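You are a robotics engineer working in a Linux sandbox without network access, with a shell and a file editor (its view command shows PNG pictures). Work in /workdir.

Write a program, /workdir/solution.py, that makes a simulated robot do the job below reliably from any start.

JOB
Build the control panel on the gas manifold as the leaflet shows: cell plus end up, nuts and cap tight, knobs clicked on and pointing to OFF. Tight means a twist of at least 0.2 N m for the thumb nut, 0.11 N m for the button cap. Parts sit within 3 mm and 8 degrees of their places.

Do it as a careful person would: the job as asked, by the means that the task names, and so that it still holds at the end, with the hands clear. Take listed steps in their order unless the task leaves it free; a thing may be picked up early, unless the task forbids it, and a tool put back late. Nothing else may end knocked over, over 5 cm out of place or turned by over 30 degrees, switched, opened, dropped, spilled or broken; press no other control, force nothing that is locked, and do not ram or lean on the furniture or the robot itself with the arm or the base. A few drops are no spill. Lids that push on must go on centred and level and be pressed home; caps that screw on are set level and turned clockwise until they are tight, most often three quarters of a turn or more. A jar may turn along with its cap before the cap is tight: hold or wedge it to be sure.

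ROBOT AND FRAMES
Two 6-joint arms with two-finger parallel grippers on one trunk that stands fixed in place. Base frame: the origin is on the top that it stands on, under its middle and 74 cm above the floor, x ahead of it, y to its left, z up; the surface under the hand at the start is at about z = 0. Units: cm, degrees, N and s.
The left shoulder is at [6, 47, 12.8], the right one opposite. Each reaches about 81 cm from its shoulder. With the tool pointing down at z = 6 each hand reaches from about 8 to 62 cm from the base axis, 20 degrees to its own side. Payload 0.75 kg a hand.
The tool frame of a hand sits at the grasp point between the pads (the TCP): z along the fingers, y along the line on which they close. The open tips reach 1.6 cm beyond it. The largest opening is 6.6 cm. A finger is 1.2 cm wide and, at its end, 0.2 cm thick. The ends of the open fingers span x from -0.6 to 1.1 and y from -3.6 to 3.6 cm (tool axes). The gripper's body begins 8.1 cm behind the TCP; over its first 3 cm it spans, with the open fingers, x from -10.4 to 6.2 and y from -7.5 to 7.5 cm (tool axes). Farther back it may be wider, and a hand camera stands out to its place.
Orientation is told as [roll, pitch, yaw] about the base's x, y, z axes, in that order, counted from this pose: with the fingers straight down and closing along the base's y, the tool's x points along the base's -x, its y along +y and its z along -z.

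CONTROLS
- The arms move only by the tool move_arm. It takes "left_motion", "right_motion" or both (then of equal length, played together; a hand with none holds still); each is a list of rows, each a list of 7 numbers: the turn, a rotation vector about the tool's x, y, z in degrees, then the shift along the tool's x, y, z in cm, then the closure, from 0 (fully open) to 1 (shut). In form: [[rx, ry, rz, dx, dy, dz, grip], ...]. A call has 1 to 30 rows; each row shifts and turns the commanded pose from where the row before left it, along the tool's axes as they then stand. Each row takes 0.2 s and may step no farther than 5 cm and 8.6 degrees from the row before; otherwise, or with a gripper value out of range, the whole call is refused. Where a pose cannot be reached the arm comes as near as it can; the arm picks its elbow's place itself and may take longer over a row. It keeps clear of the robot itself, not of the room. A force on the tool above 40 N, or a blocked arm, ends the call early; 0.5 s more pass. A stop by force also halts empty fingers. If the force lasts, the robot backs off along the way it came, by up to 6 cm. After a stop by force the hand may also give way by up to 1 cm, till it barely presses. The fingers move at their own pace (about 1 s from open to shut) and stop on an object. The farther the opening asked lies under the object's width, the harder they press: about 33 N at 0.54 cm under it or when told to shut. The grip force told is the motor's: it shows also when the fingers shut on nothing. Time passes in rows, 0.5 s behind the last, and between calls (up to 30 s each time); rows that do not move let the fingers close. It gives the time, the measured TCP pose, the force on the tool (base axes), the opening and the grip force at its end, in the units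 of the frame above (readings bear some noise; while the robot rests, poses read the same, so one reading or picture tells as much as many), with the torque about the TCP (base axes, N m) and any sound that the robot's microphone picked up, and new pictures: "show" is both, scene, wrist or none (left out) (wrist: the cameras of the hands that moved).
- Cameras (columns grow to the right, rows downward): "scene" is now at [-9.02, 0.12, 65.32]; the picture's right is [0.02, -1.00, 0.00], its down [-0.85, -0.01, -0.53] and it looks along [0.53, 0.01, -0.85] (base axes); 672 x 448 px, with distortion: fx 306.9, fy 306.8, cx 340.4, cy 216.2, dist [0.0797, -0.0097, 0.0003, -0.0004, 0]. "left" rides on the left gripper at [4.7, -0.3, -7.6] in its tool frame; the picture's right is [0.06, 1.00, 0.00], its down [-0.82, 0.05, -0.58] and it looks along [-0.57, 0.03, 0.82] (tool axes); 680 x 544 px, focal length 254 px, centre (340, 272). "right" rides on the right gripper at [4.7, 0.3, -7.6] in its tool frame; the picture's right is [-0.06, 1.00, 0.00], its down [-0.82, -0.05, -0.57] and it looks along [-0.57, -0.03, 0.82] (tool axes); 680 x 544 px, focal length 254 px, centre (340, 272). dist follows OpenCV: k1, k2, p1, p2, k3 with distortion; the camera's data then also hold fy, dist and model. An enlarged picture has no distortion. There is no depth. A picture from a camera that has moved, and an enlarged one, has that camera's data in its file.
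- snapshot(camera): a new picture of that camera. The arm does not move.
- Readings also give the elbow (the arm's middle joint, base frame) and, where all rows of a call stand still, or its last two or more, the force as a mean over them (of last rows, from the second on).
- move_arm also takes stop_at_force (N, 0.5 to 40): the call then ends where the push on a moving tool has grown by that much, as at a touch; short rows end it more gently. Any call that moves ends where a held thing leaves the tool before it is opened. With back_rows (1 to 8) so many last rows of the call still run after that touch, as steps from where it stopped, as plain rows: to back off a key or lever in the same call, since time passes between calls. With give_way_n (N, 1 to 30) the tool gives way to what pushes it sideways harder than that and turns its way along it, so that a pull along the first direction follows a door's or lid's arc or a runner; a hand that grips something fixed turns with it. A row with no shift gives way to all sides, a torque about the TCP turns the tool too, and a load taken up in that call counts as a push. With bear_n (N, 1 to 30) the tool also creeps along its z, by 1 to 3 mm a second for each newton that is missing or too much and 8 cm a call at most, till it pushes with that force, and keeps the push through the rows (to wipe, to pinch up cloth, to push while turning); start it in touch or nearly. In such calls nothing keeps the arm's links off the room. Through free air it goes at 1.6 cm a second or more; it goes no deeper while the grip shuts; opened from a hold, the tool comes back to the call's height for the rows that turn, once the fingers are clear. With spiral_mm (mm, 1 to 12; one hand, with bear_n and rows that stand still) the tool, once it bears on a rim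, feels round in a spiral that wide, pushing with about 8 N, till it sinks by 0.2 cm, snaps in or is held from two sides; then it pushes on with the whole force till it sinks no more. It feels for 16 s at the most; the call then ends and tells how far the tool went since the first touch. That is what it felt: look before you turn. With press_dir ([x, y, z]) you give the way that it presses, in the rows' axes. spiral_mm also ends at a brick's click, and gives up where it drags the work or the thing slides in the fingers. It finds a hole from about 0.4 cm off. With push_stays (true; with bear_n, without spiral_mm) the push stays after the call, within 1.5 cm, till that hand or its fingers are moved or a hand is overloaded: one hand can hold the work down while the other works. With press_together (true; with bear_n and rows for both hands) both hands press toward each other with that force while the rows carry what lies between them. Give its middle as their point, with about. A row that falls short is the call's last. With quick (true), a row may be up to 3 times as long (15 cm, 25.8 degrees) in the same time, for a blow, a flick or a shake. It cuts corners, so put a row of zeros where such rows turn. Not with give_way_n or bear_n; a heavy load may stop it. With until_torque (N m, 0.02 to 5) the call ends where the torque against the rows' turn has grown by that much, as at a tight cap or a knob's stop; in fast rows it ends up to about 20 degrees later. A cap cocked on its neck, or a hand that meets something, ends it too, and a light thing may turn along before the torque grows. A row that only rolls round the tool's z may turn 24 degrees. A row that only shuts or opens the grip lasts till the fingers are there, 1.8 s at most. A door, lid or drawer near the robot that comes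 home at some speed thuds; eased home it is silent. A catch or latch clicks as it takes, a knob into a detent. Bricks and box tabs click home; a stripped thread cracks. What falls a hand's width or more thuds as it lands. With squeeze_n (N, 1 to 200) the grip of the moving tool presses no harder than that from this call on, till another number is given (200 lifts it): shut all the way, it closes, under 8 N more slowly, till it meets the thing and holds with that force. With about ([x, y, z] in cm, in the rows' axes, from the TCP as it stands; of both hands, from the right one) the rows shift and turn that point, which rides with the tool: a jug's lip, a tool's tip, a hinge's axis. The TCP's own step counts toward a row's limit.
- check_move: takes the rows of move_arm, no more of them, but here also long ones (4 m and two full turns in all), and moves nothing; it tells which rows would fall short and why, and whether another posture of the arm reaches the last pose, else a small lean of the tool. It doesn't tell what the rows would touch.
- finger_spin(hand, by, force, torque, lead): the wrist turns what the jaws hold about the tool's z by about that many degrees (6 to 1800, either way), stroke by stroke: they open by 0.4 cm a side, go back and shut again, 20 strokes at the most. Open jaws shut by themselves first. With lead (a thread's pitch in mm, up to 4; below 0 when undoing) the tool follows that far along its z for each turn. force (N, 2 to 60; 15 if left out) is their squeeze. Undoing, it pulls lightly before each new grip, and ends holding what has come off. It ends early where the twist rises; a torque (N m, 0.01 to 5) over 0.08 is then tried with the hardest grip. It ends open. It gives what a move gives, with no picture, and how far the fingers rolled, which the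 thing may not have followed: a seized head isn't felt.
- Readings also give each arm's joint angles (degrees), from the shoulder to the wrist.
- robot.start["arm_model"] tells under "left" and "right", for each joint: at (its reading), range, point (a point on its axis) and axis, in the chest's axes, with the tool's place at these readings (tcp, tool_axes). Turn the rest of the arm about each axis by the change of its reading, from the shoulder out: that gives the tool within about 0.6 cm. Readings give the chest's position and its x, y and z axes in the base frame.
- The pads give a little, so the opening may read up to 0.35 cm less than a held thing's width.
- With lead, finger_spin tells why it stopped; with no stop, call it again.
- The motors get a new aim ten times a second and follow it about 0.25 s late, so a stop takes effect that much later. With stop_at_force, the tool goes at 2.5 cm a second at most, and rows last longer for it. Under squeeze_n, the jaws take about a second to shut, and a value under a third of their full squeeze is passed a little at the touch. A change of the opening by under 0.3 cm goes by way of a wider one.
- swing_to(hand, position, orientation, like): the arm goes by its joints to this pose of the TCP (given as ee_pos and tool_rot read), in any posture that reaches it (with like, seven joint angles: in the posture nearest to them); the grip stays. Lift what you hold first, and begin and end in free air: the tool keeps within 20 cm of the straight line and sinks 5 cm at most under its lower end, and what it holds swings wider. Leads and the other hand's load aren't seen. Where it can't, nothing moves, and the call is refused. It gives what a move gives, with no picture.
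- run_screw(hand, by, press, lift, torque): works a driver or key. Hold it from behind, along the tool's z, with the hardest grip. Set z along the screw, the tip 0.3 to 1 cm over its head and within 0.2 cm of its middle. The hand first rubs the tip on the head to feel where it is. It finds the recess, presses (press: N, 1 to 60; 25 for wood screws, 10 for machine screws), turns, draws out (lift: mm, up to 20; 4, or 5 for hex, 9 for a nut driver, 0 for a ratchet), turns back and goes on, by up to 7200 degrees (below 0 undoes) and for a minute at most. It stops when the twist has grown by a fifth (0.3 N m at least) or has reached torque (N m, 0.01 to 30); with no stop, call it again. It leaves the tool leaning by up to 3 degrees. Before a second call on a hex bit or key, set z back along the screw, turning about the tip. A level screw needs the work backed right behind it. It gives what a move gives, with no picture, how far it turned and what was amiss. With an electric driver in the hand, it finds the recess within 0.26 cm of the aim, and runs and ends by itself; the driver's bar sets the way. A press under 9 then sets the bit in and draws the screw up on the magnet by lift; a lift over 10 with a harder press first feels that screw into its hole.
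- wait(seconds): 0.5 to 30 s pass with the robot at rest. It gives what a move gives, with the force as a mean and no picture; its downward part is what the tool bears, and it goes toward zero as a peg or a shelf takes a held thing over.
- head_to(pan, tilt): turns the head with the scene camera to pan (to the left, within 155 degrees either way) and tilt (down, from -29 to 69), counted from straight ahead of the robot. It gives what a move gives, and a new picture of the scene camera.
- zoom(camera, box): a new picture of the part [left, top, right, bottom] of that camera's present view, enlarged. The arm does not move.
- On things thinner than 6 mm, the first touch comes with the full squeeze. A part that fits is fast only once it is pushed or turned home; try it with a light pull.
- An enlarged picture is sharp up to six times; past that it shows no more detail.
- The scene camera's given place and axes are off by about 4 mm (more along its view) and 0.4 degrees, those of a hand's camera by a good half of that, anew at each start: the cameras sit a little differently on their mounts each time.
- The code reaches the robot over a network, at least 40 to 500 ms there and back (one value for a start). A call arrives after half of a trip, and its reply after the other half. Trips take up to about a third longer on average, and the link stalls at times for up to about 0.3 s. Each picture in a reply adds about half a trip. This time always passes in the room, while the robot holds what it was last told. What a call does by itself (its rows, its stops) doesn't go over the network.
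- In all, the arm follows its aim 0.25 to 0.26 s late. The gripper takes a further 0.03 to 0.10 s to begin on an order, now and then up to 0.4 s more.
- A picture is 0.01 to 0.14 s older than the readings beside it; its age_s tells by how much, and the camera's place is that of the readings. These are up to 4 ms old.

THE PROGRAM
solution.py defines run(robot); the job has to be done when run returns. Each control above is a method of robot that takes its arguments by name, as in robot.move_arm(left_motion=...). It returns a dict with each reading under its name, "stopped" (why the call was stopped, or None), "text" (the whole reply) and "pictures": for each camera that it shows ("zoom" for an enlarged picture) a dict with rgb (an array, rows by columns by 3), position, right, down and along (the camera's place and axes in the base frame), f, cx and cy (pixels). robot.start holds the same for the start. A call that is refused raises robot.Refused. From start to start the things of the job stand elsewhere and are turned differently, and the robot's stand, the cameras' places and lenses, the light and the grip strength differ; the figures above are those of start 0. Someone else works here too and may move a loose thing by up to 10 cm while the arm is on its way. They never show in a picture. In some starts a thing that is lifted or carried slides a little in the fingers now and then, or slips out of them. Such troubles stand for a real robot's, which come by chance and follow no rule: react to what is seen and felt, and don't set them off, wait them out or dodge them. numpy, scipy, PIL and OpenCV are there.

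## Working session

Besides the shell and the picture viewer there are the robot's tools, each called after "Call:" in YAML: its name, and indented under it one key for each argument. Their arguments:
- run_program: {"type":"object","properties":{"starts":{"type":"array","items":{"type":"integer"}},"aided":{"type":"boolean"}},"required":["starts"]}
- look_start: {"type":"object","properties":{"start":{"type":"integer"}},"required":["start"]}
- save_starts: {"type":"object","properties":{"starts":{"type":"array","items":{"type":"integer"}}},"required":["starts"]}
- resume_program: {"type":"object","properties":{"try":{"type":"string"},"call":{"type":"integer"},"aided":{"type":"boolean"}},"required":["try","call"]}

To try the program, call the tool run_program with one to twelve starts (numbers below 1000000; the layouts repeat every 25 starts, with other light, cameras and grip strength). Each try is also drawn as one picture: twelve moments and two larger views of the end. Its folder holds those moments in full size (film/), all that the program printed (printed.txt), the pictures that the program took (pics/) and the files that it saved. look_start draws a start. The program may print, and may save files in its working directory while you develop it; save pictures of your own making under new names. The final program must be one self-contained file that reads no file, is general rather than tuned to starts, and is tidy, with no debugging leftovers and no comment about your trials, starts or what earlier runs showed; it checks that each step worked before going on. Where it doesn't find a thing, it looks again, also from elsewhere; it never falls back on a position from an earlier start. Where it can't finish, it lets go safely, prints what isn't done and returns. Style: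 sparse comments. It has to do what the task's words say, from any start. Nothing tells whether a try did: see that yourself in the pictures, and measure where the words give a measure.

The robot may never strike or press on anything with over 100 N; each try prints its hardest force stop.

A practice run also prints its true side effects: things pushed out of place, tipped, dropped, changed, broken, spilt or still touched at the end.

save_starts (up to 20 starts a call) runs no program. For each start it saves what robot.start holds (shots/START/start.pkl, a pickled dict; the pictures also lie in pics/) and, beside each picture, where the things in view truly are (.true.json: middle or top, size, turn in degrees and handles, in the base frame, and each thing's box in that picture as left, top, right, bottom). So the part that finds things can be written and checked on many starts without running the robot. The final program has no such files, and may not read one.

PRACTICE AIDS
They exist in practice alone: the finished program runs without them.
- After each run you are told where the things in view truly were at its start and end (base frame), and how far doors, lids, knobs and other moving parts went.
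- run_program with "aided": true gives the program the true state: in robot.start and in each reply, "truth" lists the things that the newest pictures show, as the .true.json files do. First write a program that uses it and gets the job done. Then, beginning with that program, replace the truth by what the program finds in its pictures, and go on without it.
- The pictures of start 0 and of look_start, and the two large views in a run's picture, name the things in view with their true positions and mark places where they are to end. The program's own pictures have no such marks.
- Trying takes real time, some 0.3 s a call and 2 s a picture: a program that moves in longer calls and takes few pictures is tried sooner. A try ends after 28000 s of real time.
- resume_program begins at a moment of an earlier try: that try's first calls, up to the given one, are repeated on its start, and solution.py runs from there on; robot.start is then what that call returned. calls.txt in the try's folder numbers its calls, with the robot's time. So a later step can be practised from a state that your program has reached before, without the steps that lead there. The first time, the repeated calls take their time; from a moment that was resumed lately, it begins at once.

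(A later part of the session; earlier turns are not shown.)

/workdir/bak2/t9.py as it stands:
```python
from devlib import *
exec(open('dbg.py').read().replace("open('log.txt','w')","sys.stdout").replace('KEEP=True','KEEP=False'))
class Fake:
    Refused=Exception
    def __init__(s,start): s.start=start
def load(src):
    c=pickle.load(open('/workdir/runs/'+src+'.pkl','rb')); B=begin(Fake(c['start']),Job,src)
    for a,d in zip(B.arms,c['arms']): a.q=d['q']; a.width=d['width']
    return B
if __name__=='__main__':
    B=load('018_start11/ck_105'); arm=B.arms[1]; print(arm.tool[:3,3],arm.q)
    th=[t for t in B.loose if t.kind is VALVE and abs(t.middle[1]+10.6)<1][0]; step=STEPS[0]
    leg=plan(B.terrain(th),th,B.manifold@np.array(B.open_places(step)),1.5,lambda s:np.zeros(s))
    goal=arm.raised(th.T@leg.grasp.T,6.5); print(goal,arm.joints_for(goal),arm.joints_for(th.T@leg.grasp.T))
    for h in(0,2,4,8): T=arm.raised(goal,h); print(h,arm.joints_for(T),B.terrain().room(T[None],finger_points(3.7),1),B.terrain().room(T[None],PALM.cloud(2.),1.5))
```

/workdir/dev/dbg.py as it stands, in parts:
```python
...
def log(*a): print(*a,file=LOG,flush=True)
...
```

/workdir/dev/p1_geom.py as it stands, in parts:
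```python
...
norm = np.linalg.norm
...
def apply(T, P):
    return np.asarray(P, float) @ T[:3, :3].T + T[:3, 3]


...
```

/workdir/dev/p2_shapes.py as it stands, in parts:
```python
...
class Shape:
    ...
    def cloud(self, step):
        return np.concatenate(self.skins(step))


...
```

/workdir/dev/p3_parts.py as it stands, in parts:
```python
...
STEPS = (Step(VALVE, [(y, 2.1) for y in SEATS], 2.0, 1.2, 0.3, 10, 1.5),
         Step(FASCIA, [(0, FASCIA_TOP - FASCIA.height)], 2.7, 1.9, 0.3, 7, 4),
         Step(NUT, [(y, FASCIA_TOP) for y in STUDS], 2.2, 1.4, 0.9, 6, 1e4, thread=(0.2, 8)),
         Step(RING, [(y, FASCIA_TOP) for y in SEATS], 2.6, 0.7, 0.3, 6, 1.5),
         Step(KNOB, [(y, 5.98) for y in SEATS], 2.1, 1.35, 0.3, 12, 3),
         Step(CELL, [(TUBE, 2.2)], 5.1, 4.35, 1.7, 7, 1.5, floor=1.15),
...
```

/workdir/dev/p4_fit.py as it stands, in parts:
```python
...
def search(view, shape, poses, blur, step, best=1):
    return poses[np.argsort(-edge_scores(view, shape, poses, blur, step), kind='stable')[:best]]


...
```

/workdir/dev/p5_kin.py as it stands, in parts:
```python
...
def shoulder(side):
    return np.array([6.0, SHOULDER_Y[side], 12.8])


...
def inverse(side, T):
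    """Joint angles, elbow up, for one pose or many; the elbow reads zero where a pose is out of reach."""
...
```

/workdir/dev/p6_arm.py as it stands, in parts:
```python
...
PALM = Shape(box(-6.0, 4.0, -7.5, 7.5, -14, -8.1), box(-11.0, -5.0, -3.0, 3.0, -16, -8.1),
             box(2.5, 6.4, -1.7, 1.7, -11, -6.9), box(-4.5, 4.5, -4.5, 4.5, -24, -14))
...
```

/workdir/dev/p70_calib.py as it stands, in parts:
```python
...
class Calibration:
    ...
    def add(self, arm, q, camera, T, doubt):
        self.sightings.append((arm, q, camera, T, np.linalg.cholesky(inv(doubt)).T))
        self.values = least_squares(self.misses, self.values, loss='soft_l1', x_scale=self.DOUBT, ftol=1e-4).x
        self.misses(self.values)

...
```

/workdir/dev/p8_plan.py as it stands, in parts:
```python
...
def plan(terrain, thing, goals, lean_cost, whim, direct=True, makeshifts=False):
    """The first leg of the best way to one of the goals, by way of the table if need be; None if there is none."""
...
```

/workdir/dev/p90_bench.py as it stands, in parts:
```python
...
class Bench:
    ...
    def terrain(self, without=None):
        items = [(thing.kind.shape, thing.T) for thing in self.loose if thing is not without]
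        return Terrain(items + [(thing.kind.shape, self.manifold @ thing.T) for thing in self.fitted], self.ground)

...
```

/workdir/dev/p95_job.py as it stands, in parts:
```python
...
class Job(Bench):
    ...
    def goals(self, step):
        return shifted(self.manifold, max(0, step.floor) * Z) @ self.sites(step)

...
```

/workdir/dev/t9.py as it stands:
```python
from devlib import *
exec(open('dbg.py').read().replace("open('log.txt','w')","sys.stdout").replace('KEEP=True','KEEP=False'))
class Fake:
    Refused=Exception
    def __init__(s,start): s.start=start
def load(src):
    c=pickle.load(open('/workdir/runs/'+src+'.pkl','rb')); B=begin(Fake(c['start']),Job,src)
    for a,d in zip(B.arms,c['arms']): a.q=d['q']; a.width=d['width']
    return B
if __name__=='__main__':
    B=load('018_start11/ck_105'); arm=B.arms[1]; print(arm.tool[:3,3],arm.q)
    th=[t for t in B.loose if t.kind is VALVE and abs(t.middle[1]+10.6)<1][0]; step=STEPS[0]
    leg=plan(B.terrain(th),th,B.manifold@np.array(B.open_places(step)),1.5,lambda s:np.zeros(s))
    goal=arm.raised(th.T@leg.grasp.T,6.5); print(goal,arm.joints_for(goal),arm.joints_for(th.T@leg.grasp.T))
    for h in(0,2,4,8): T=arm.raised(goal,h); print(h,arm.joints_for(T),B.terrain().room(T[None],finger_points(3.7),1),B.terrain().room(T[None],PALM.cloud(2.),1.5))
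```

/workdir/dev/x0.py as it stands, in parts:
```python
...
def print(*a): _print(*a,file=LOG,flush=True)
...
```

View /tmp/a.png

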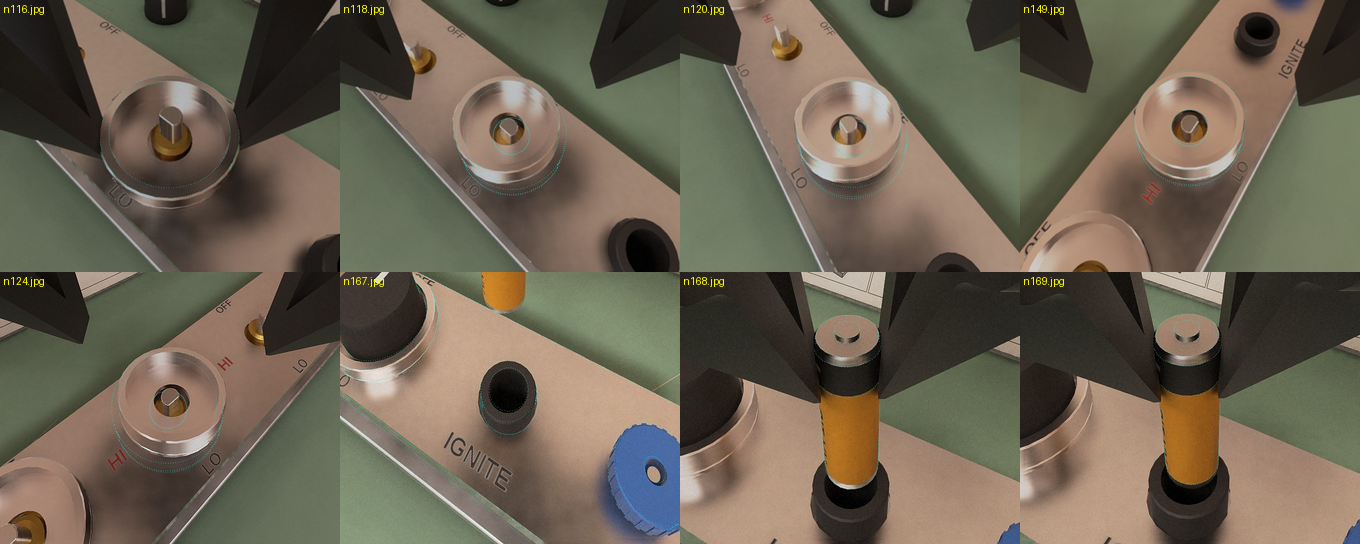

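```bash
cd /workdir/dev; grep -l "inserted knob \[ 1.24" ../runs/023*/log.txt; grep -B8 -A8 "inserted knob \[ 1.24" ../runs/023*/log.txt | cut -d- -f2- | cut -c1-170; cat > t22.py <<'E'
from t9 import *
import re
for st in (7,12,13,14,15,16,17,18,19,1,6,9):
    run='023_start%d'%st; ck=None; done=set()
    for l in open(f'../runs/{run}/log.txt'):
        if l.startswith('ck '): ck=l.split()[1]
        m=re.search(r'PLAN (.*?) (left|right) \[(.*?)\]',l)
        if m:
            p=np.array([float(x) for x in m[3].split()]); d=norm((p-shoulder(m[2]))[:2])
            if d<21 and m[1] not in done:
                done.add(m[1]); B=load(run+'/ck_'+ck); th=min(B.loose,key=lambda t:norm(t.middle-p)); own=[s for s in STEPS if s.kind is th.kind][0]
                leg=plan(B.terrain(th),th,B.goals(own),own.lean_cost,np.zeros); T=th.T@leg.grasp.T; P=apply(T,PALM.cloud(1.))-shoulder(m[2])
                print(st,m[1],round(d,1),'palm',norm(P[:,:2],axis=1).min().round(1),inverse(m[2],T).round())
E
python3 t22.py
```

```text
../runs/023_start17/log.txt
1369.1 #157 site 0.74 [ 0.    0.02  0.1  -0.03 -0.16 -0.11]
1378.9 #158 hand 0.91 [0.   0.   0.   0.08 0.   0.16] 3.45
1378.9     hover [ 0.05 -0.23  0.13  0.37  0.1   0.09] [ 5.3 -6.2  0.7]
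1409.7     lowered [ 0.86 -1.36  1.2  -5.01 -4.22  0.05] [ 2.8 -5.  13.6] 16
1409.7 #159 hand 0.93 [ 0.24  0.03 -0.07 -0.71  9.    1.53] 3.45
       call 776 move_arm {'bear_n': 12, 'spiral_mm': 3} {'the left tool went since the first touch': [0.43, -0.36, -0.41]}
1427.6     lowered [ 1.25 -1.53  0.82  2.83 -3.21 -0.6 ] [ 6.8 -9.  13.5] 0
1438.3     lowered [ 1.24 -1.84  0.73  1.8  -4.33 -0.65] [ 1.  -3.4 19.5] 8
1.84  0.73  1.8  -4.33 -0.65] []
1438.3 #160 hand 0.93 [ 0.44  0.02 -0.3   1.06 17.57  4.3 ] 3.42
1440.5     relaxed 0.91 [ 1.04 -1.19  0.94 19.22  0.23 -4.54] [-0.5 -1.2  2.9]
1446.7 #161 hand 0.93 [ 0.    0.   -0.01  0.06  0.4  -0.12] 3.42
1446.7 #162 site 0.77 [ 0.    0.14  0.01 -0.1   0.15 -0.49]
1453.0 #163 hand 0.9 [-0.    0.    0.   -0.86 -0.17 -0.53] 3.42
1453.0     hover [-0.05 -0.04  0.05 -0.21  0.63 -0.94] [ 0.7 -0.5  0.9]
       call 803 move_arm {} {'heard': 'snap'}
1469.9     lowered [ 0.06 -0.29  0.   -0.92 -1.12  0.2 ] [-4.1  4.9 15.1] 12
7 knob 16.2 palm 10.0 [-37. -12. 143.  -0.  49. -27.]
7 button cap 15.0 palm 8.5 [ 55. -13. 146.  -0.  47.  25.]
12 valve 20.8 palm 13.2 [ 76.   2. 132.  17.  54.  53.]
12 dial ring 12.7 palm 10.1 [-21.   3. 137.  -1.  62.  -2.]
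12 knob 19.3 palm 10.9 [  0.  -5. 138.   0.  48. -65.]
12 button cap 20.2 palm 13.8 [ 73.  -2. 137.  -0.  45.  -2.]
14 valve 18.6 palm 10.7 [ 56.  -7. 139.   0.  48. 102.]
14 dial ring 18.6 palm 12.3 [-50.  -4. 140.   0.  45.   5.]
14 knob 20.5 palm 12.1 [ -5.  -3. 135.  -0.  47.  62.]
15 valve 20.4 palm 15.2 [ 14.   2. 131.  -4.  54. -25.]
15 dial ring 13.3 palm 9.4 [-86.  -2. 140.   1.  57.   2.]
15 cell 18.6 palm 12.2 [ 69. -11. 136.   0.  55.  -6.]
17 knob 19.8 palm 10.9 [ -15.   -1.  135.    8.   51. -130.]
18 valve 15.1 palm 8.9 [-12.   3. 137.  23.  64.  30.]
19 dial ring 14.5 palm 9.2 [-51.  -7. 142.  -1.  52.  -5.]
19 button cap 17.6 palm 11.1 [ 20.  -7. 142.  -0.  46.   5.]
1 knob 19.9 palm 12.3 [  3.  -4. 137.   0.  47. -84.]
1 button cap 20.6 palm 14.2 [ 16.  -1. 136.  -0.  45.   1.]
6 valve 18.1 palm 9.7 [ 86.  -8. 140.  -0.  48.  59.]
6 dial ring 16.7 palm 10.3 [-67.  -8. 143.   0.  45.  -7.]
```

```bash
cd /workdir/dev && ls && wc -l p*.py && cat p6_arm.py
```

```text
Ms.pkl
ba0.py
bak1
dbg.py
devlib.py
dims.py
e1.py
e2.py
e3.py
e4.py
e5.py
e6.py
e7.py
e8.py
e9.py
ed.py
fd.py
fing.py
fitdims.py
fitparts.py
kin.pkl
kin.py
kin2.py
mk.sh
mont.py
old_bench.txt
p1_geom.py
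p2_shapes.py
p3_parts.py
p4_fit.py
p5_kin.py
p6_arm.py
p70_calib.py
p71_find.py
p8_plan.py
p90_bench.py
p95_job.py
show.sh
t1.py
t10.py
t11.py
t12.py
t13.py
t14.py
t15.py
t16.py
t17.py
t18.py
t19.py
t2.py
t20.py
t21.py
t22.py
t3.py
t4.py
t5.py
t6.py
t7.py
t8.py
t9.py
tr.sh
x0.py
   91 p1_geom.py
  207 p2_shapes.py
  136 p3_parts.py
  216 p4_fit.py
   57 p5_kin.py
  264 p6_arm.py
   55 p70_calib.py
  169 p71_find.py
  149 p8_plan.py
  352 p90_bench.py
  251 p95_job.py
 1947 total
# ---------------------------------------------------------------- an arm

OPEN = 6.6
WRIST, ALL_JOINTS = [3, 4, 5], [0, 1, 2, 3, 4, 5]


FINGER_LEVELS = ((1.6, -0.23, 0.75, 0.0, 0.22), (-2.9, -1.88, 1.7, 0.44, 2.1), (-5.2, -3.1, 2.6, 0.6, 2.7),
                 (-6.6, -3.3, 2.7, 0.7, 2.8))
PALM = Shape(box(-6.0, 4.0, -7.5, 7.5, -14, -8.1), box(-11.0, -5.0, -3.0, 3.0, -16, -8.1),
             box(2.5, 6.4, -1.7, 1.7, -11, -6.9), box(-4.5, 4.5, -4.5, 4.5, -24, -14))


@functools.cache
def fingers(width, margin=0.0):
    """Both fingers in the tool's frame, from their height, x span and y span at some levels."""
    return Shape(*[Hull([(x, s * (width / 2 + y), z + margin) for z, x0, x1, y0, y1 in levels
                         for x in (x0 - margin, x1 + margin) for y in (y0 - margin, y1 + margin)])
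                   for s in (1, -1) for levels in zip(FINGER_LEVELS, FINGER_LEVELS[1:])])


def finger_outlines(width):
    ends = (((0.65, -0.013, 1.59), (-0.13, -0.013, 1.59)), ((-0.3, 0.007, 1.39), (-1.3, 0.284, -1.41)),
            ((0.783, 0.267, 1.44), (1.078, 0.885, -0.01)))
    return Shape(*[Wire(*(np.array(pair) + width / 2 * Y) * (1, s, 1)) for pair in ends for s in (1, -1)])


def friction_band(q):
    """How far each joint's aim must lie from its angle to move it back, and forth, against weight and friction."""
    reach = UPPER_ARM * np.sin(np.radians(q[1])) + FOREARM * np.sin(np.radians(q[1] + q[2]))
    return np.array([[-0.14, -0.13 - 0.05 * reach, -0.78, -0.14, -0.24, -0.16],
                     [0.17, 0.68 - 0.02 * reach, -0.02, 0.15, 0.22, 0.17]])


class Trouble(Exception):
    """A step did not go as planned."""


class Arm:
    """Moves a hand in true poses, making up for the joints' offsets and friction."""

    def __init__(self, robot, side):
        self.robot, self.side = robot, side
        self.offsets = np.zeros(6)
        self.given_mount = inv(read_pose(robot.start, side)) @ camera_of(robot.start['pictures'][side])
        self.mount = self.given_mount
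        self.closure, self.load, self.grasp, self.heard = 0.0, None, None, []
        self.first = robot.start['pictures'][side]
        self.mat = mat_colour(self.first)
        self.take(robot.start)
        self.lose_aim()

    def take(self, reply):
        self.reply = reply
        self.q = inverse(self.side, read_pose(reply, self.side))
        self.width = reply[self.side + '_grip_width']
        self.force = np.array(reply[self.side + '_force'])
        self.twist = -read_pose(reply, self.side)[:3, 2] @ reply[self.side + '_torque']
        if reply.get('heard'):
            self.heard.append(reply['heard'])
        return reply

    def lose_aim(self):
        self.aim, self.way, self.aim_known = self.q.copy(), np.zeros(6), False

    @property
    def tool(self):
        return forward(self.side, self.q + self.offsets)

    @property
    def clicked(self):
        return any('snap' in str(sound) or 'click' in str(sound) for sound in self.heard)

    def holds(self, grasp):
        return abs(self.width + 0.12 - grasp.width) < 0.35

    def joints_for(self, T):
        return inverse(self.side, T) - self.offsets

    def reaches(self, T, margin=0.0):
        q = self.joints_for(T)
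        return bool((q > LOWER + margin).all() and (q < UPPER - margin).all())

    def rows_between(self, start, end):
        step = inv(forward(self.side, start)) @ forward(self.side, end)
        if norm(step[:3, 3]) < 4.7 and norm(turn_of(step)) < 8.3:
            return [[*map(float, turn_of(step)), *map(float, step[:3, 3]), self.closure]]
        return self.rows_between(start, (start + end) / 2) + self.rows_between((start + end) / 2, end)

    def play(self, rows, aim, **options):
        """Plays rows that lead to a joint aim. Returns why they ended early, or None."""
        for i in range(0, len(rows), 30):
            reply = self.take(self.robot.move_arm(**{self.side + '_motion': rows[i:i + 30]}, **options))
            short = [key for key in reply if 'out of reach' in key or 'short' in key]
            if reply['stopped'] or short:
                self.lose_aim()
                reason = reply['stopped'] or short[0]
                self.load = None if 'left the tool' in reason else self.load
                return reason
        self.aim = aim.copy()
        return None

    def send(self, aims, **options):
        aims = list(np.clip(aims, LOWER - 2, UPPER + 2))
        rows = [row for start, end in zip([self.aim] + aims, aims) for row in self.rows_between(start, end)]
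        return self.play(rows, aims[-1], **options)

    def roll(self, angle, pace, **options):
        """Turns the wrist alone, by about `pace` degrees a row."""
        n = int(abs(angle) / pace) + 1
        self.way[5] = np.sign(angle)
        return self.play([[0, 0, float(angle / n), 0, 0, 0, self.closure]] * n, self.aim + angle * np.eye(6)[5], **options)

    def set_aim(self):
        """Restores the knowledge of the commanded pose; the hand must be in free air."""
        T = forward(self.side, self.q + friction_band(self.q).mean(0))
        angles = Rotation.from_matrix(T[:3, :3] @ DOWN).as_euler('xyz', degrees=True)
        self.take(self.robot.swing_to(hand=self.side, position=T[:3, 3].tolist(), orientation=angles.tolist(),
                                      like=list(self.reply[self.side + '_joint angles'])))
        self.aim, self.way, self.aim_known = inverse(self.side, T), np.zeros(6), True

    def follow(self, path, **options):
        """Leads the joints along a path of angles, each aim ahead of its joint by the friction band."""
        aims, turned, way = [], self.q.copy(), np.zeros(6)
        for q in path:
            moved = np.abs(q - turned) > 0.08
            way, turned = np.where(moved, np.sign(q - turned), way), np.where(moved, q, turned)
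            aims.append(q + np.where(way == 0, self.aim - self.q, np.where(way < 0, *friction_band(q))))
        self.way = np.where(way == 0, self.way, way)
        return self.send(aims + aims[-1:], **options)

    def straight(self, A, B, spacing=0.25):
        """True joint angles along the line from A to B, where it is within reach."""
        start, end = inverse(self.side, A), inverse(self.side, B)
        n = int(max(norm(B[:3, 3] - A[:3, 3]), np.abs(end - start).max() / 5) / spacing) + 2
        s = np.linspace(0, 1, n)[:, None]
        blend = start + s * (end - start)
        poses = np.array([forward(self.side, q) for q in blend])
        poses[:, :3, 3] = A[:3, 3] + s * (B[:3, 3] - A[:3, 3])
        q = inverse(self.side, poses)
        return np.where(((q > LOWER) & (q < UPPER)).all(), q, blend)

    def path(self, goals, speed):
        """Joint angles, a row apart, for straight moves through the goals that ease in and out."""
        rows = []
        for A, B in zip([self.tool, *goals], goals):
            points = self.straight(A, B, 0.6)
            poses = [forward(self.side, q) for q in points]
            steps = np.array([gap(b, a) for a, b in zip(poses, poses[1:])])
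            effort = np.r_[0, np.cumsum(np.maximum(norm(steps[:, :3], axis=1) / speed, norm(steps[:, 3:], axis=1) / 38) + 1e-6)]
            if effort[-1] < 0.01 and B is not goals[-1]:
                continue
            n = int(effort[-1] / 0.2) + 2
            pace = np.minimum(np.minimum(np.arange(n) + 0.7, np.arange(n)[::-1] + 0.45), 1)
            marks = np.cumsum(pace) / pace.sum() * effort[-1]
            rows += list(np.array([np.interp(marks, effort, column) for column in points.T]).T - self.offsets)
        return rows

    def move(self, *goals, speed=18.0, **options):
        stopped = self.follow(self.path(goals, speed), **options)
        if stopped:
            raise Trouble(stopped)

    def raised(self, T, height):
        """T lifted, and drawn in toward the shoulder as far as that takes."""
        T = shifted(T, height * Z)
        w = T[:3, 3] - HAND * T[:3, 2] - shoulder(self.side)
        spare = np.sqrt(max(60.0 ** 2 - w[2] ** 2, 0)) - norm(w[:2])
        return shifted(T, min(spare, 0) * unit(w * (1, 1, 0)))

    def looking_at(self, point, yaw, lean, distance):
        R = tool_axes(yaw, lean)
        return pose(point - distance * R @ turn(-13 * Y) @ Z - R @ self.mount[:3, 3], R)

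    def miss(self, goal, point):
        """How far the given point of the tool, and its attitude, are from the goal."""
        return gap(goal @ pose(point), self.tool @ pose(point))

    def rates(self, point):
        """The nudge of a point of the tool for a degree at each joint."""
        J = jacobian(self.side, self.q + self.offsets)
        return np.r_[np.radians(J[:3] + np.cross(J[3:].T, self.tool[:3, :3] @ point).T), J[3:]]

    def creep(self, shift, steer, point):
        """A short straight step, along with a sideways and spinning correction by the wrist alone."""
        J = self.rates(point)
        change = np.linalg.solve(J, np.r_[shift, 0, 0, 0])
        if norm(steer[:2]) > 0.025 or abs(steer[5]) > 0.1:
            change[WRIST] += np.linalg.solve(J[np.ix_([0, 1, 5], WRIST)], steer[[0, 1, 5]])
        self.step(change)

    def trim(self, goal, point=(0, 0, 0), side=0.08, height=0.2, tilt=1.2, spin=1.0):
        """Closes in on the goal, with as few of the big, sticky joints as will do, and at last with none."""
        limits = np.array([side, side, height, tilt, tilt, spin])
        for attempt in range(6):
            miss = self.miss(goal, point) / limits
            if attempt >= 3:
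                miss[2:5] = 0
            if max(norm(miss[:2]), abs(miss[2]), norm(miss[3:5]), abs(miss[5])) < 1:
                return
            J = self.rates(point) / limits[:, None]
            for joints in (WRIST, [1] + WRIST, [0] + WRIST, [0, 1] + WRIST, [1, 2] + WRIST, ALL_JOINTS):
                step = np.zeros(6)
                step[joints] = np.linalg.lstsq(J[:, joints], miss, rcond=None)[0]
                left = miss - J @ step
                if max(abs(left[2]), norm(left[3:5])) < 0.75 or attempt >= 3:
                    break
            self.step(step)

    def step(self, change, **options):
        """A small change of the joints' angles; joints that are not asked to move keep their aim."""
        way = np.where(np.abs(change) > 0.04, np.sign(change), 0)
        back, forth = friction_band(self.q)
        fresh = self.q + change + (back + forth) / 2 + 0.85 * way * (forth - back) / 2
        aim = np.where(way == 0, self.aim, np.where(way == self.way, self.aim + change, fresh))
        self.way = np.where(way == 0, self.way, way)
        stopped = self.send([(self.aim + aim) / 2, aim], **options)
        if stopped:
            raise Trouble(stopped)

    def relax(self):
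        """Takes the spring out of the joints, so that the hand stays put when it lets go."""
        self.way = np.zeros(6)
        self.send([self.q + friction_band(self.q).mean(0)] * 2)

    def feel_for_hole(self, force, width):
        down = self.tool[:3, :3].T @ -Z
        if not self.send([self.aim] * 2, bear_n=force, spiral_mm=width, press_dir=down.tolist()):
            self.lose_aim()

    def set_width(self, width, squeeze=200):
        self.closure = float(np.clip(1 - width / OPEN, 0, 1))
        self.send([self.aim], squeeze_n=squeeze)

    def shoot(self, around=None, size=0.0):
        """A picture from the hand, enlarged to about `size` cm around a point if one is given."""
        if around is None:
            picture = self.robot.snapshot(camera=self.side)['pictures'][self.side]
        else:
            picture = enlarge(self.robot, self.side, self.first, apply(inv(self.tool @ self.mount), around), size)
        view = View(picture)
        view.mat = self.mat
        view.q, view.width = inverse(self.side, view.camera @ inv(self.given_mount)), self.width
        self.place_view(view)
        return view

    def place_view(self, view):
        view.tool = forward(self.side, view.q + self.offsets)
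        view.camera = view.tool @ self.mount
        view.cover = [(fingers(round(view.width, 1), 0.07), view.tool)]
        view.blind[:] = 0
        for body, _, _ in view.cover[0][0].members:
            outline = cv2.convexHull(view.project(apply(view.tool, body.corners)).astype(np.int32))
            cv2.fillConvexPoly(view.blind, outline, 1)


def enlarge(robot, camera, lens, point, height):
    """An enlarged picture about `height` cm high around a point given in the camera's frame."""
    size = np.array(lens['rgb'].shape[1::-1])
    half = size / 2 * np.clip(height / point[2] * lens['f'] / size[1], 1 / 6, 0.95)
    centre = np.clip(point[:2] / point[2] * lens['f'] + (lens['cx'], lens['cy']), half, size - half)
    corners = [int(round(v)) for v in (*(centre - half), *(centre + half))]
    return robot.zoom(camera=camera, box=corners)['pictures']['zoom']
```

```bash
cd /workdir/dev && cat p8_plan.py && cat p3_parts.py
```

```text
# ---------------------------------------------------------------- planning

STOPS = ((22, 0), (28, 22), (28, -22))


class Terrain:
    """The heights of all that stands on the table, widened by several margins."""

    CELL, CORNER, SIZE = 0.2, np.array([-20.0, -90.0]), np.array([560, 900])
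    MARGINS = (0.2, 0.4, 0.8, 1.4)

    def __init__(self, items, base=None):
        self.height = np.zeros(self.SIZE, np.float32) if base is None else base.height.copy()
        for shape, T in items:
            P = apply(T, shape.cloud(0.2))
            np.maximum.at(self.height, self.cells(P), P[:, 2])
        sizes = [2 * round(m / self.CELL) + 1 for m in self.MARGINS]
        self.maps = [cv2.dilate(self.height, cv2.getStructuringElement(cv2.MORPH_ELLIPSE, (k, k))) for k in sizes]

    def cells(self, P):
        ij = np.clip(((P[..., :2] - self.CORNER) / self.CELL).astype(int), 0, self.SIZE - 1)
        return ij[..., 0], ij[..., 1]

    def room(self, poses, points, above):
        """For each pose, the widest margin that keeps the points free, or zero."""
        found = []
        for chunk in np.array_split(poses, len(poses) // 500 + 1):
            P = apply_each(chunk, points)
            cells, z = self.cells(P), P[..., 2] - above
            found.append(np.max([m * (z >= H[cells]).all(1) for m, H in zip(self.MARGINS, self.maps)], 0))
        return np.concatenate(found)

    def hit(self, eye, ray):
        """Where a sight line comes close over something."""
        P = eye + np.outer(np.arange(8, 150, 0.3), ray)
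        return P[np.argmax(P[:, 2] < self.maps[1][self.cells(P)] + 1)]

    def free_spot(self, near, radius):
        free = ndimage.distance_transform_edt(self.height < 0.1) * self.CELL
        P = (np.moveaxis(np.indices(self.SIZE), 0, -1) + 0.5) * self.CELL + self.CORNER
        cost = norm(P - near, axis=-1) - 5 * np.minimum(free, radius) + 100 * (P[..., 0] < 8)
        return P.reshape(-1, 2)[cost.argmin()]


@functools.cache
def finger_points(width):
    z, x0, x1, y0, y1 = np.array(FINGER_LEVELS)[::-1].T
    points = []
    for level in (1.6, 1.2, 0.7, 0.1, -0.6, -1.3, -2.1, -2.9, -4, -5.2, -6.6):
        xs = np.linspace(np.interp(level, z, x0), np.interp(level, z, x1), 3 if level > 0 else 5)
        points += [(x, s * (width / 2 + np.interp(level, z, y)), level) for x in xs for y in (y0, y1) for s in (1, -1)]
    return np.array(points)


class Grasp:
    """The tool's pose in a part's frame, the width there and the opening on the way in."""

    def __init__(self, T, width, makeshift=False):
        self.T, self.width, self.makeshift = T, width, makeshift
        self.opening = min(OPEN, width + 1.3)


def grasps_for(thing, makeshifts):
    level = heading(thing.T[2]) if abs(thing.T[2, 2]) < 0.95 else 0
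    offset = 0 if thing.kind in (NUT, CAP) else 0.15
    found = []
    for grip in thing.kind.grips:
        if grip.makeshift and not makeshifts:
            continue
        lines = turn(np.outer(level + np.arange(0, 360, 15), Z)) @ Y if grip.axis is None else (grip.axis, -grip.axis)
        for y in lines:
            for z in turn(np.outer(np.arange(0, 360, 7.5), y)) @ (X if grip.axis is Z else -Z):
                x = np.cross(y, z)
                T = pose(grip.centre - (1.6 - grip.depth) * z - offset * x, np.c_[x, y, z])
                found.append(Grasp(T, grip.width, grip.makeshift))
    return found


def strain(side, tools):
    """How awkward each pose is for the arm, both as it is and lifted; infinite where it is out of reach."""
    total = 0
    for lift in (0, 4):
        q = inverse(side, shifted(tools, lift * Z))
        margin = np.minimum(q - LOWER, UPPER - q) - (2, 2, 3, 4, 4, 12)
        total = total + np.where(margin.min(-1) > 0, 0, np.inf) + 0.6 * (np.clip(1 - margin / 18, 0, 1) ** 2).sum(-1)
    return total + 0.1 * (q[..., 5] / 100) ** 2


def grasp_costs(terrain, T, grasps, lean_cost):
    """The cost of each grasp on a part at T, for the left and the right hand."""
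    tools = T @ np.array([g.T for g in grasps])
    lean = np.degrees(np.arccos(np.clip(-tools[:, 2, 2], -1, 1)))
    costs = np.full((2, len(grasps)), np.inf)
    able = np.flatnonzero((lean < 58) & (np.abs(tools[:, 2, 1]) < 0.6))
    if len(able):
        costs[:, able] = [strain(side, tools[able]) for side in ('left', 'right')]
    costs += lean_cost * (lean / 30) ** 2 + 20 * tools[:, 2, 1] ** 2
    openings = np.array([g.opening for g in grasps])
    for opening in set(openings):
        able = np.flatnonzero(np.isfinite(costs).any(0) & (openings == opening))
        if len(able):
            room = terrain.room(tools[able], finger_points(opening), 0.15)
            palm = terrain.room(tools[able], PALM.cloud(2.0), 0.5)
            costs[:, able] += np.where((room > 0) & (palm > 0.5), 0.8 / room.clip(0.1) + 1.5 / palm.clip(0.1) - 1.6, np.inf)
    return costs


def table_poses(terrain, thing, places):
    """Poses for the part in free spots near the places: upright, as it lies, and on its side if it is upside down."""
    kind, rests = thing.kind, [np.eye(4)]
    if not thing.upright:
        rests.append(kind.laid(thing.T[:3, :3]))
    if thing.T[2, 2] < -0.3:
        rests += [kind.rests[-1] @ flat_pose(0, 0, 0, spin) for spin in range(0, 360, 90)]
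    spots = [terrain.free_spot(near, kind.radius + 5) for near in places]
    return [flat_pose(*spot, 0, yaw) @ rest for spot in spots for rest in rests for yaw in range(0, 360, 30)]


class Leg:
    """A leg of a part's way: which hand takes it how, and its stop on the table, or None if it goes to a goal."""

    def __init__(self, cost, hand, grasp, stop):
        self.cost, self.hand, self.grasp, self.stop = cost, hand, grasp, stop


def plan(terrain, thing, goals, lean_cost, whim, direct=True, makeshifts=False):
    """The first leg of the best way to one of the goals, by way of the table if need be; None if there is none."""
    grasps = grasps_for(thing, makeshifts)
    makeshift = np.array([grasp.makeshift for grasp in grasps])
    start = grasp_costs(terrain, shifted(thing.T, max(0, -thing.floor) * Z), grasps, 0.5) + 2 * makeshift + whim((2, len(grasps)))
    options, detour = [], 5.0
    if np.isfinite(start).any():
        end = np.min([grasp_costs(terrain, T, grasps, lean_cost) for T in goals], 0) + np.where(makeshift, np.inf, 0)
        options = [(start + end, None)] * direct
        if (not direct or (start + end).min() > detour) and thing.kind is not FASCIA:
            stops = table_poses(terrain, thing, STOPS)
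            costs = np.array([grasp_costs(terrain, T, grasps, 0.5) for T in stops])
            to_go = (costs + end).min((1, 2))
            for _ in range(2):
                onward = (costs + 2 * makeshift + (detour + to_go)[:, None, None]).min(0)
                to_go = np.minimum(to_go, (costs + onward).min((1, 2)))
            options += [(start + cost + detour + rest, T) for cost, rest, T in zip(costs, to_go, stops)]
    costs, stop = min(options, key=lambda option: option[0].min(), default=(start, None))
    if not np.isfinite(costs.min()):
        return None if makeshifts else plan(terrain, thing, goals, lean_cost, whim, direct, True)
    hand, index = np.unravel_index(costs.argmin(), costs.shape)
    return Leg(costs.min(), hand, grasps[index], stop)


# ---------------------------------------------------------------- the parts
# The manifold's frame lies on the mat under its middle, x to the rear (OFF), y to the gas inlet.

SEATS = (13.6, 6.8, 0.0, -6.8)
STUDS = (18.65, -18.65)
TUBE = -13.33
PLATE_TOP, RAIL_TOP, POST_TOP, TUBE_TOP, STUD_TOP = 0.8, 2.96, 5.18, 6.52, 6.76


def manifold_shape():
    bodies = [box(-3.32, 3.32, -20.68, 20.68, 0, PLATE_TOP, bevel=0.1),
              box(-1.2, 1.2, -9.15, 16.0, PLATE_TOP, RAIL_TOP, bevel=0.06, foot=True),
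              (Lathe([(1.075, 2.18), (1.075, TUBE_TOP)], bore=0.75, foot=False), flat_pose(0, TUBE)),
              (Lathe([(1.27, PLATE_TOP), (1.27, 2.18)]), flat_pose(0, TUBE))]
    for y in SEATS:
        bodies += [Mark((0, y, RAIL_TOP), 0.48),
                   box(-1.68, -1.37, y - 0.98, y + 0.98, PLATE_TOP, 4.15, bevel=0.05, foot=True),
                   box(1.62, 2.26, y + 0.61, y + 0.95, PLATE_TOP, 4.3, bevel=0.05),
                   box(1.62, 2.26, y - 0.95, y - 0.61, PLATE_TOP, 4.3, bevel=0.05)]
    a = np.radians(np.arange(6) * 60)
    for y in STUDS:
        bodies += [Prism(np.c_[0.8 * np.cos(a), y + 0.8 * np.sin(a)], PLATE_TOP, POST_TOP, foot=True),
                   (Lathe([(0.29, POST_TOP), (0.29, STUD_TOP - 0.12), (0.2, STUD_TOP)], foot=False), flat_pose(0, y))]
    return Shape(*bodies)


MANIFOLD = manifold_shape()
FASCIA_TOP = 5.38
LEAFLET = Shape((box(0, 0.3, -21.2, 21.2, 0, 30, foot=True), pose(R=turn(30 * Y))))
CARTON = Shape(box(0, 10, -11, 11, 0, 12.2, foot=True))
WALL = Shape(box(37.5, 42, -80, 80, 69.8, 70))
BOARD = Shape(box(-6.5, 6.5, -6, 6, 0, 1.6), *[Mark((x, y, 1.6), 0.48) for x in (-3.6, 3.6) for y in (-3.25, 3.25)])
BLOCK = Shape(box(-2, 2, -2, 2, 0, 2.2, foot=True), Mark((0, 0, 2.2), 0.75))
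STAND = Shape((Lathe([(5.6, 0), (5.6, 3)]), np.eye(4)), (Lathe([(3.0, 0), (3.0, 42)]), pose(R=turn(-6 * Y))),
              *[(Lathe(profile), flat_pose(6, y)) for y in (47, -47) for profile in ([(11.5, 0), (11.5, 2)], [(8, 0), (7.5, 15)])])


class Grip:
    """A way to hold a part: the point between the pads, their line (None: any across z), the width, the tips' depth.

    A makeshift grip serves only to move the part on the table.
    """

    def __init__(self, centre, axis, width, depth, makeshift=False):
        self.centre, self.axis, self.width, self.depth, self.makeshift = centre, axis, width, depth, makeshift


class Kind:
    """A kind of part, upright on its frame's origin, with x along its nozzle or pointer."""

    def __init__(self, name, colour, body, trim, size, grips, rests, turns=False, ribs=0.0):
        self.name, self.colour, self.grips, self.turns, self.ribs = name, colour, grips, turns, ribs
        self.body, self.trim, self.shape = body, trim, Shape(body, trim)
        self.radius, self.height = size
        self.middle = self.height / 2 * Z
        self.rests = [np.eye(4)] + [self.laid(turn(vector)) for vector in rests]

    def laid(self, R):
        """The pose in which the part, turned by R, touches the table under its middle."""
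        return pose(-R @ self.middle * (1, 1, 0) - Z * (self.shape.cloud(0.1) @ R[2]).min(), R)


VALVE_BRASS = Shape(box(-1.185, 1.185, -1.185, 1.185, 0.86, 3.03, bevel=0.15, foot=True),
                    Lathe([(0.32, 0), (0.445, 0.15), (0.445, 0.86)]), Lathe([(0.745, 3.03), (0.745, 3.67), (0.57, 3.85)]),
                    (Lathe([(0.49, 1.2), (0.49, 2.28), (0.27, 2.56)]), pose(1.9 * Z, turn(90 * Y))))
VALVE = Kind('valve', 'brass', VALVE_BRASS, Shape(Lathe([(0.39, 3.85), (0.39, 5.17)], foot=False, flat=-0.2)), (2.6, 5.2),
             [Grip(2.0 * Z, Y, 2.4, 0.45), Grip(0.7 * X + 1.9 * Z, X, 3.8, 0.6), Grip(2.6 * Z, Z, 5.2, 0.45, True),
              Grip(4.5 * Z, None, 0.7, 0.45, True), Grip(0.3 * Z, None, 0.9, 0.45, True)],
             [-90 * Y, 90 * X, -90 * X], turns=True)
CHANNEL = Shape(box(-3, 3, -20.4, 20.4, 1.65, 1.8),
                *[Hull(list(itertools.product((2.85 * s, 2.98 * s), (-20.38, 20.38), (0.02, 1.7)))) for s in (1, -1)],
                *[Wire((3 * s, -20.4, 0), (3 * s, 20.4, 0), 0.4) for s in (1, -1)])
FASCIA = Kind('fascia', 'steel', CHANNEL,
              Shape(Mark((0, TUBE, 1.8), 1.16), *[Mark((0, y, 1.8), 0.82 if y in SEATS else 0.35) for y in SEATS + STUDS]),
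              (20.6, 1.8), [Grip(y * Y + Z, X, 6.0, 0.4) for y in (0, -2, 2, -4, 4)], [], turns=True)
NUT = Kind('thumb nut', 'blue', Shape(Lathe([(1.27, 0.5), (1.27, 1.66)]), Lathe([(0.76, 0), (0.76, 0.5)])),
           Shape(Mark((0, 0, 1.66), 0.327), Mark((0, 0, 0), 0.327, facing=-1)), (1.3, 1.7),
           [Grip(1.1 * Z, None, 2.5, 0.7), Grip(1.1 * Z, None, 2.5, 0.0, True), Grip(0.83 * Z, Z, 1.66, 0.3, True)],
           [180 * Y, 90 * Y], ribs=0.05)
RING = Kind('dial ring', 'steel',
            Shape(Lathe([(2.4, 0), (2.4, 0.24)], bore=2.3, rim=False), Lathe([(2.354, 0.24), (2.354, 1.18)], bore=2.055, foot=False)),
            Shape(Mark((0, 0, 0.2), 0.835), Mark((0, 0, 0), 0.835, facing=-1)), (2.4, 1.2),
            [Grip(0.65 * Z, None, 4.8, 0.3), Grip(0.6 * Z, None, 4.8, 0.0, True)], [180 * Y, 90 * Y])
KNOB = Kind('knob', 'black',
            Shape(Lathe([(1.89, 0), (1.89, 0.51), (1.8, 0.72)], creases=0), Lathe([(1.8, 0.72), (1.717, 2.47), (1.59, 2.6)], foot=False, creases=0)),
            Shape(Mark((0, 0, 2.6), outline=[(0.28, -0.148), (1.6, -0.148), (1.6, 0.148), (0.28, 0.148)])), (1.9, 2.6),
            [Grip(1.8 * Z, None, 3.5, 0.35), Grip(1.3 * Z, Z, 2.6, 0.3, True)], [180 * Y, 94 * Y], turns=True)
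CELL = Kind('cell', 'brass', Shape(Lathe([(0.708, 0.28), (0.708, 3.74)], creases=1)),
            Shape(Lathe([(0.708, 3.74), (0.708, 4.62)], foot=False, creases=1), Lathe([(0.66, 4.62), (0.65, 4.83)], foot=False, creases=1),
                  Lathe([(0.257, 4.83), (0.257, 4.98)]), Hull(list(itertools.product((-0.45, 0.45), (-0.45, 0.45), (0, 0.3))))),
            (0.72, 5.0), [Grip(4.1 * Z, None, 1.42, 0.2), Grip(3.9 * Z, None, 1.42, 0.05), Grip(2.5 * Z, Z, 5.0, 0.3, True)], [90 * Y])
CAP = Kind('button cap', 'red', Shape(Lathe([(1.58, 0), (1.58, 1.9), (1.43, 2.04)])), Shape(Lathe([(0.79, 2.04), (0.79, 2.31)])), (1.6, 2.35),
           [Grip(1.1 * Z, None, 3.15, 0.45), Grip(1.15 * Z, Z, 2.3, 0.3, True)], [180 * Y, 90 * Y], ribs=0.05)


class Thing:
    """A part and its pose; it is `studied` if that was found from several sides."""

    def __init__(self, kind, T, score=0.0, studied=False):
        self.kind, self.T, self.score, self.studied = kind, T, score, studied

    @property
    def middle(self):
        return apply(self.T, self.kind.middle)

    @property
    def floor(self):
        return apply(self.T, self.kind.shape.cloud(0.2))[:, 2].min()

    @property
    def upright(self):
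        return bool(self.T[2, 2] > 0.85)


class Step:
    """A step of the leaflet.

    Heights count from the part's place: at `hover` it is still clear, at `entry` it meets its guides, under `home` it is in,
    and it is not lowered past `floor`. A thread is the twist asked for and the strokes that it takes.
    """

    def __init__(self, kind, places, hover, entry, home, push, lean_cost, floor=-0.5, thread=None):
        self.kind, self.places = kind, [flat_pose(0, y, z) for y, z in places]
        self.hover, self.entry, self.home, self.floor = hover, entry, home, floor
        self.push, self.lean_cost, self.thread = push, lean_cost, thread


STEPS = (Step(VALVE, [(y, 2.1) for y in SEATS], 2.0, 1.2, 0.3, 10, 1.5),
         Step(FASCIA, [(0, FASCIA_TOP - FASCIA.height)], 2.7, 1.9, 0.3, 7, 4),
         Step(NUT, [(y, FASCIA_TOP) for y in STUDS], 2.2, 1.4, 0.9, 6, 1e4, thread=(0.2, 8)),
         Step(RING, [(y, FASCIA_TOP) for y in SEATS], 2.6, 0.7, 0.3, 6, 1.5),
         Step(KNOB, [(y, 5.98) for y in SEATS], 2.1, 1.35, 0.3, 12, 3),
         Step(CELL, [(TUBE, 2.2)], 5.1, 4.35, 1.7, 7, 1.5, floor=1.15),
         Step(CAP, [(TUBE, 5.65)], 2.2, 1.3, 0.75, 6, 1e4, thread=(0.11, 4)))
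```

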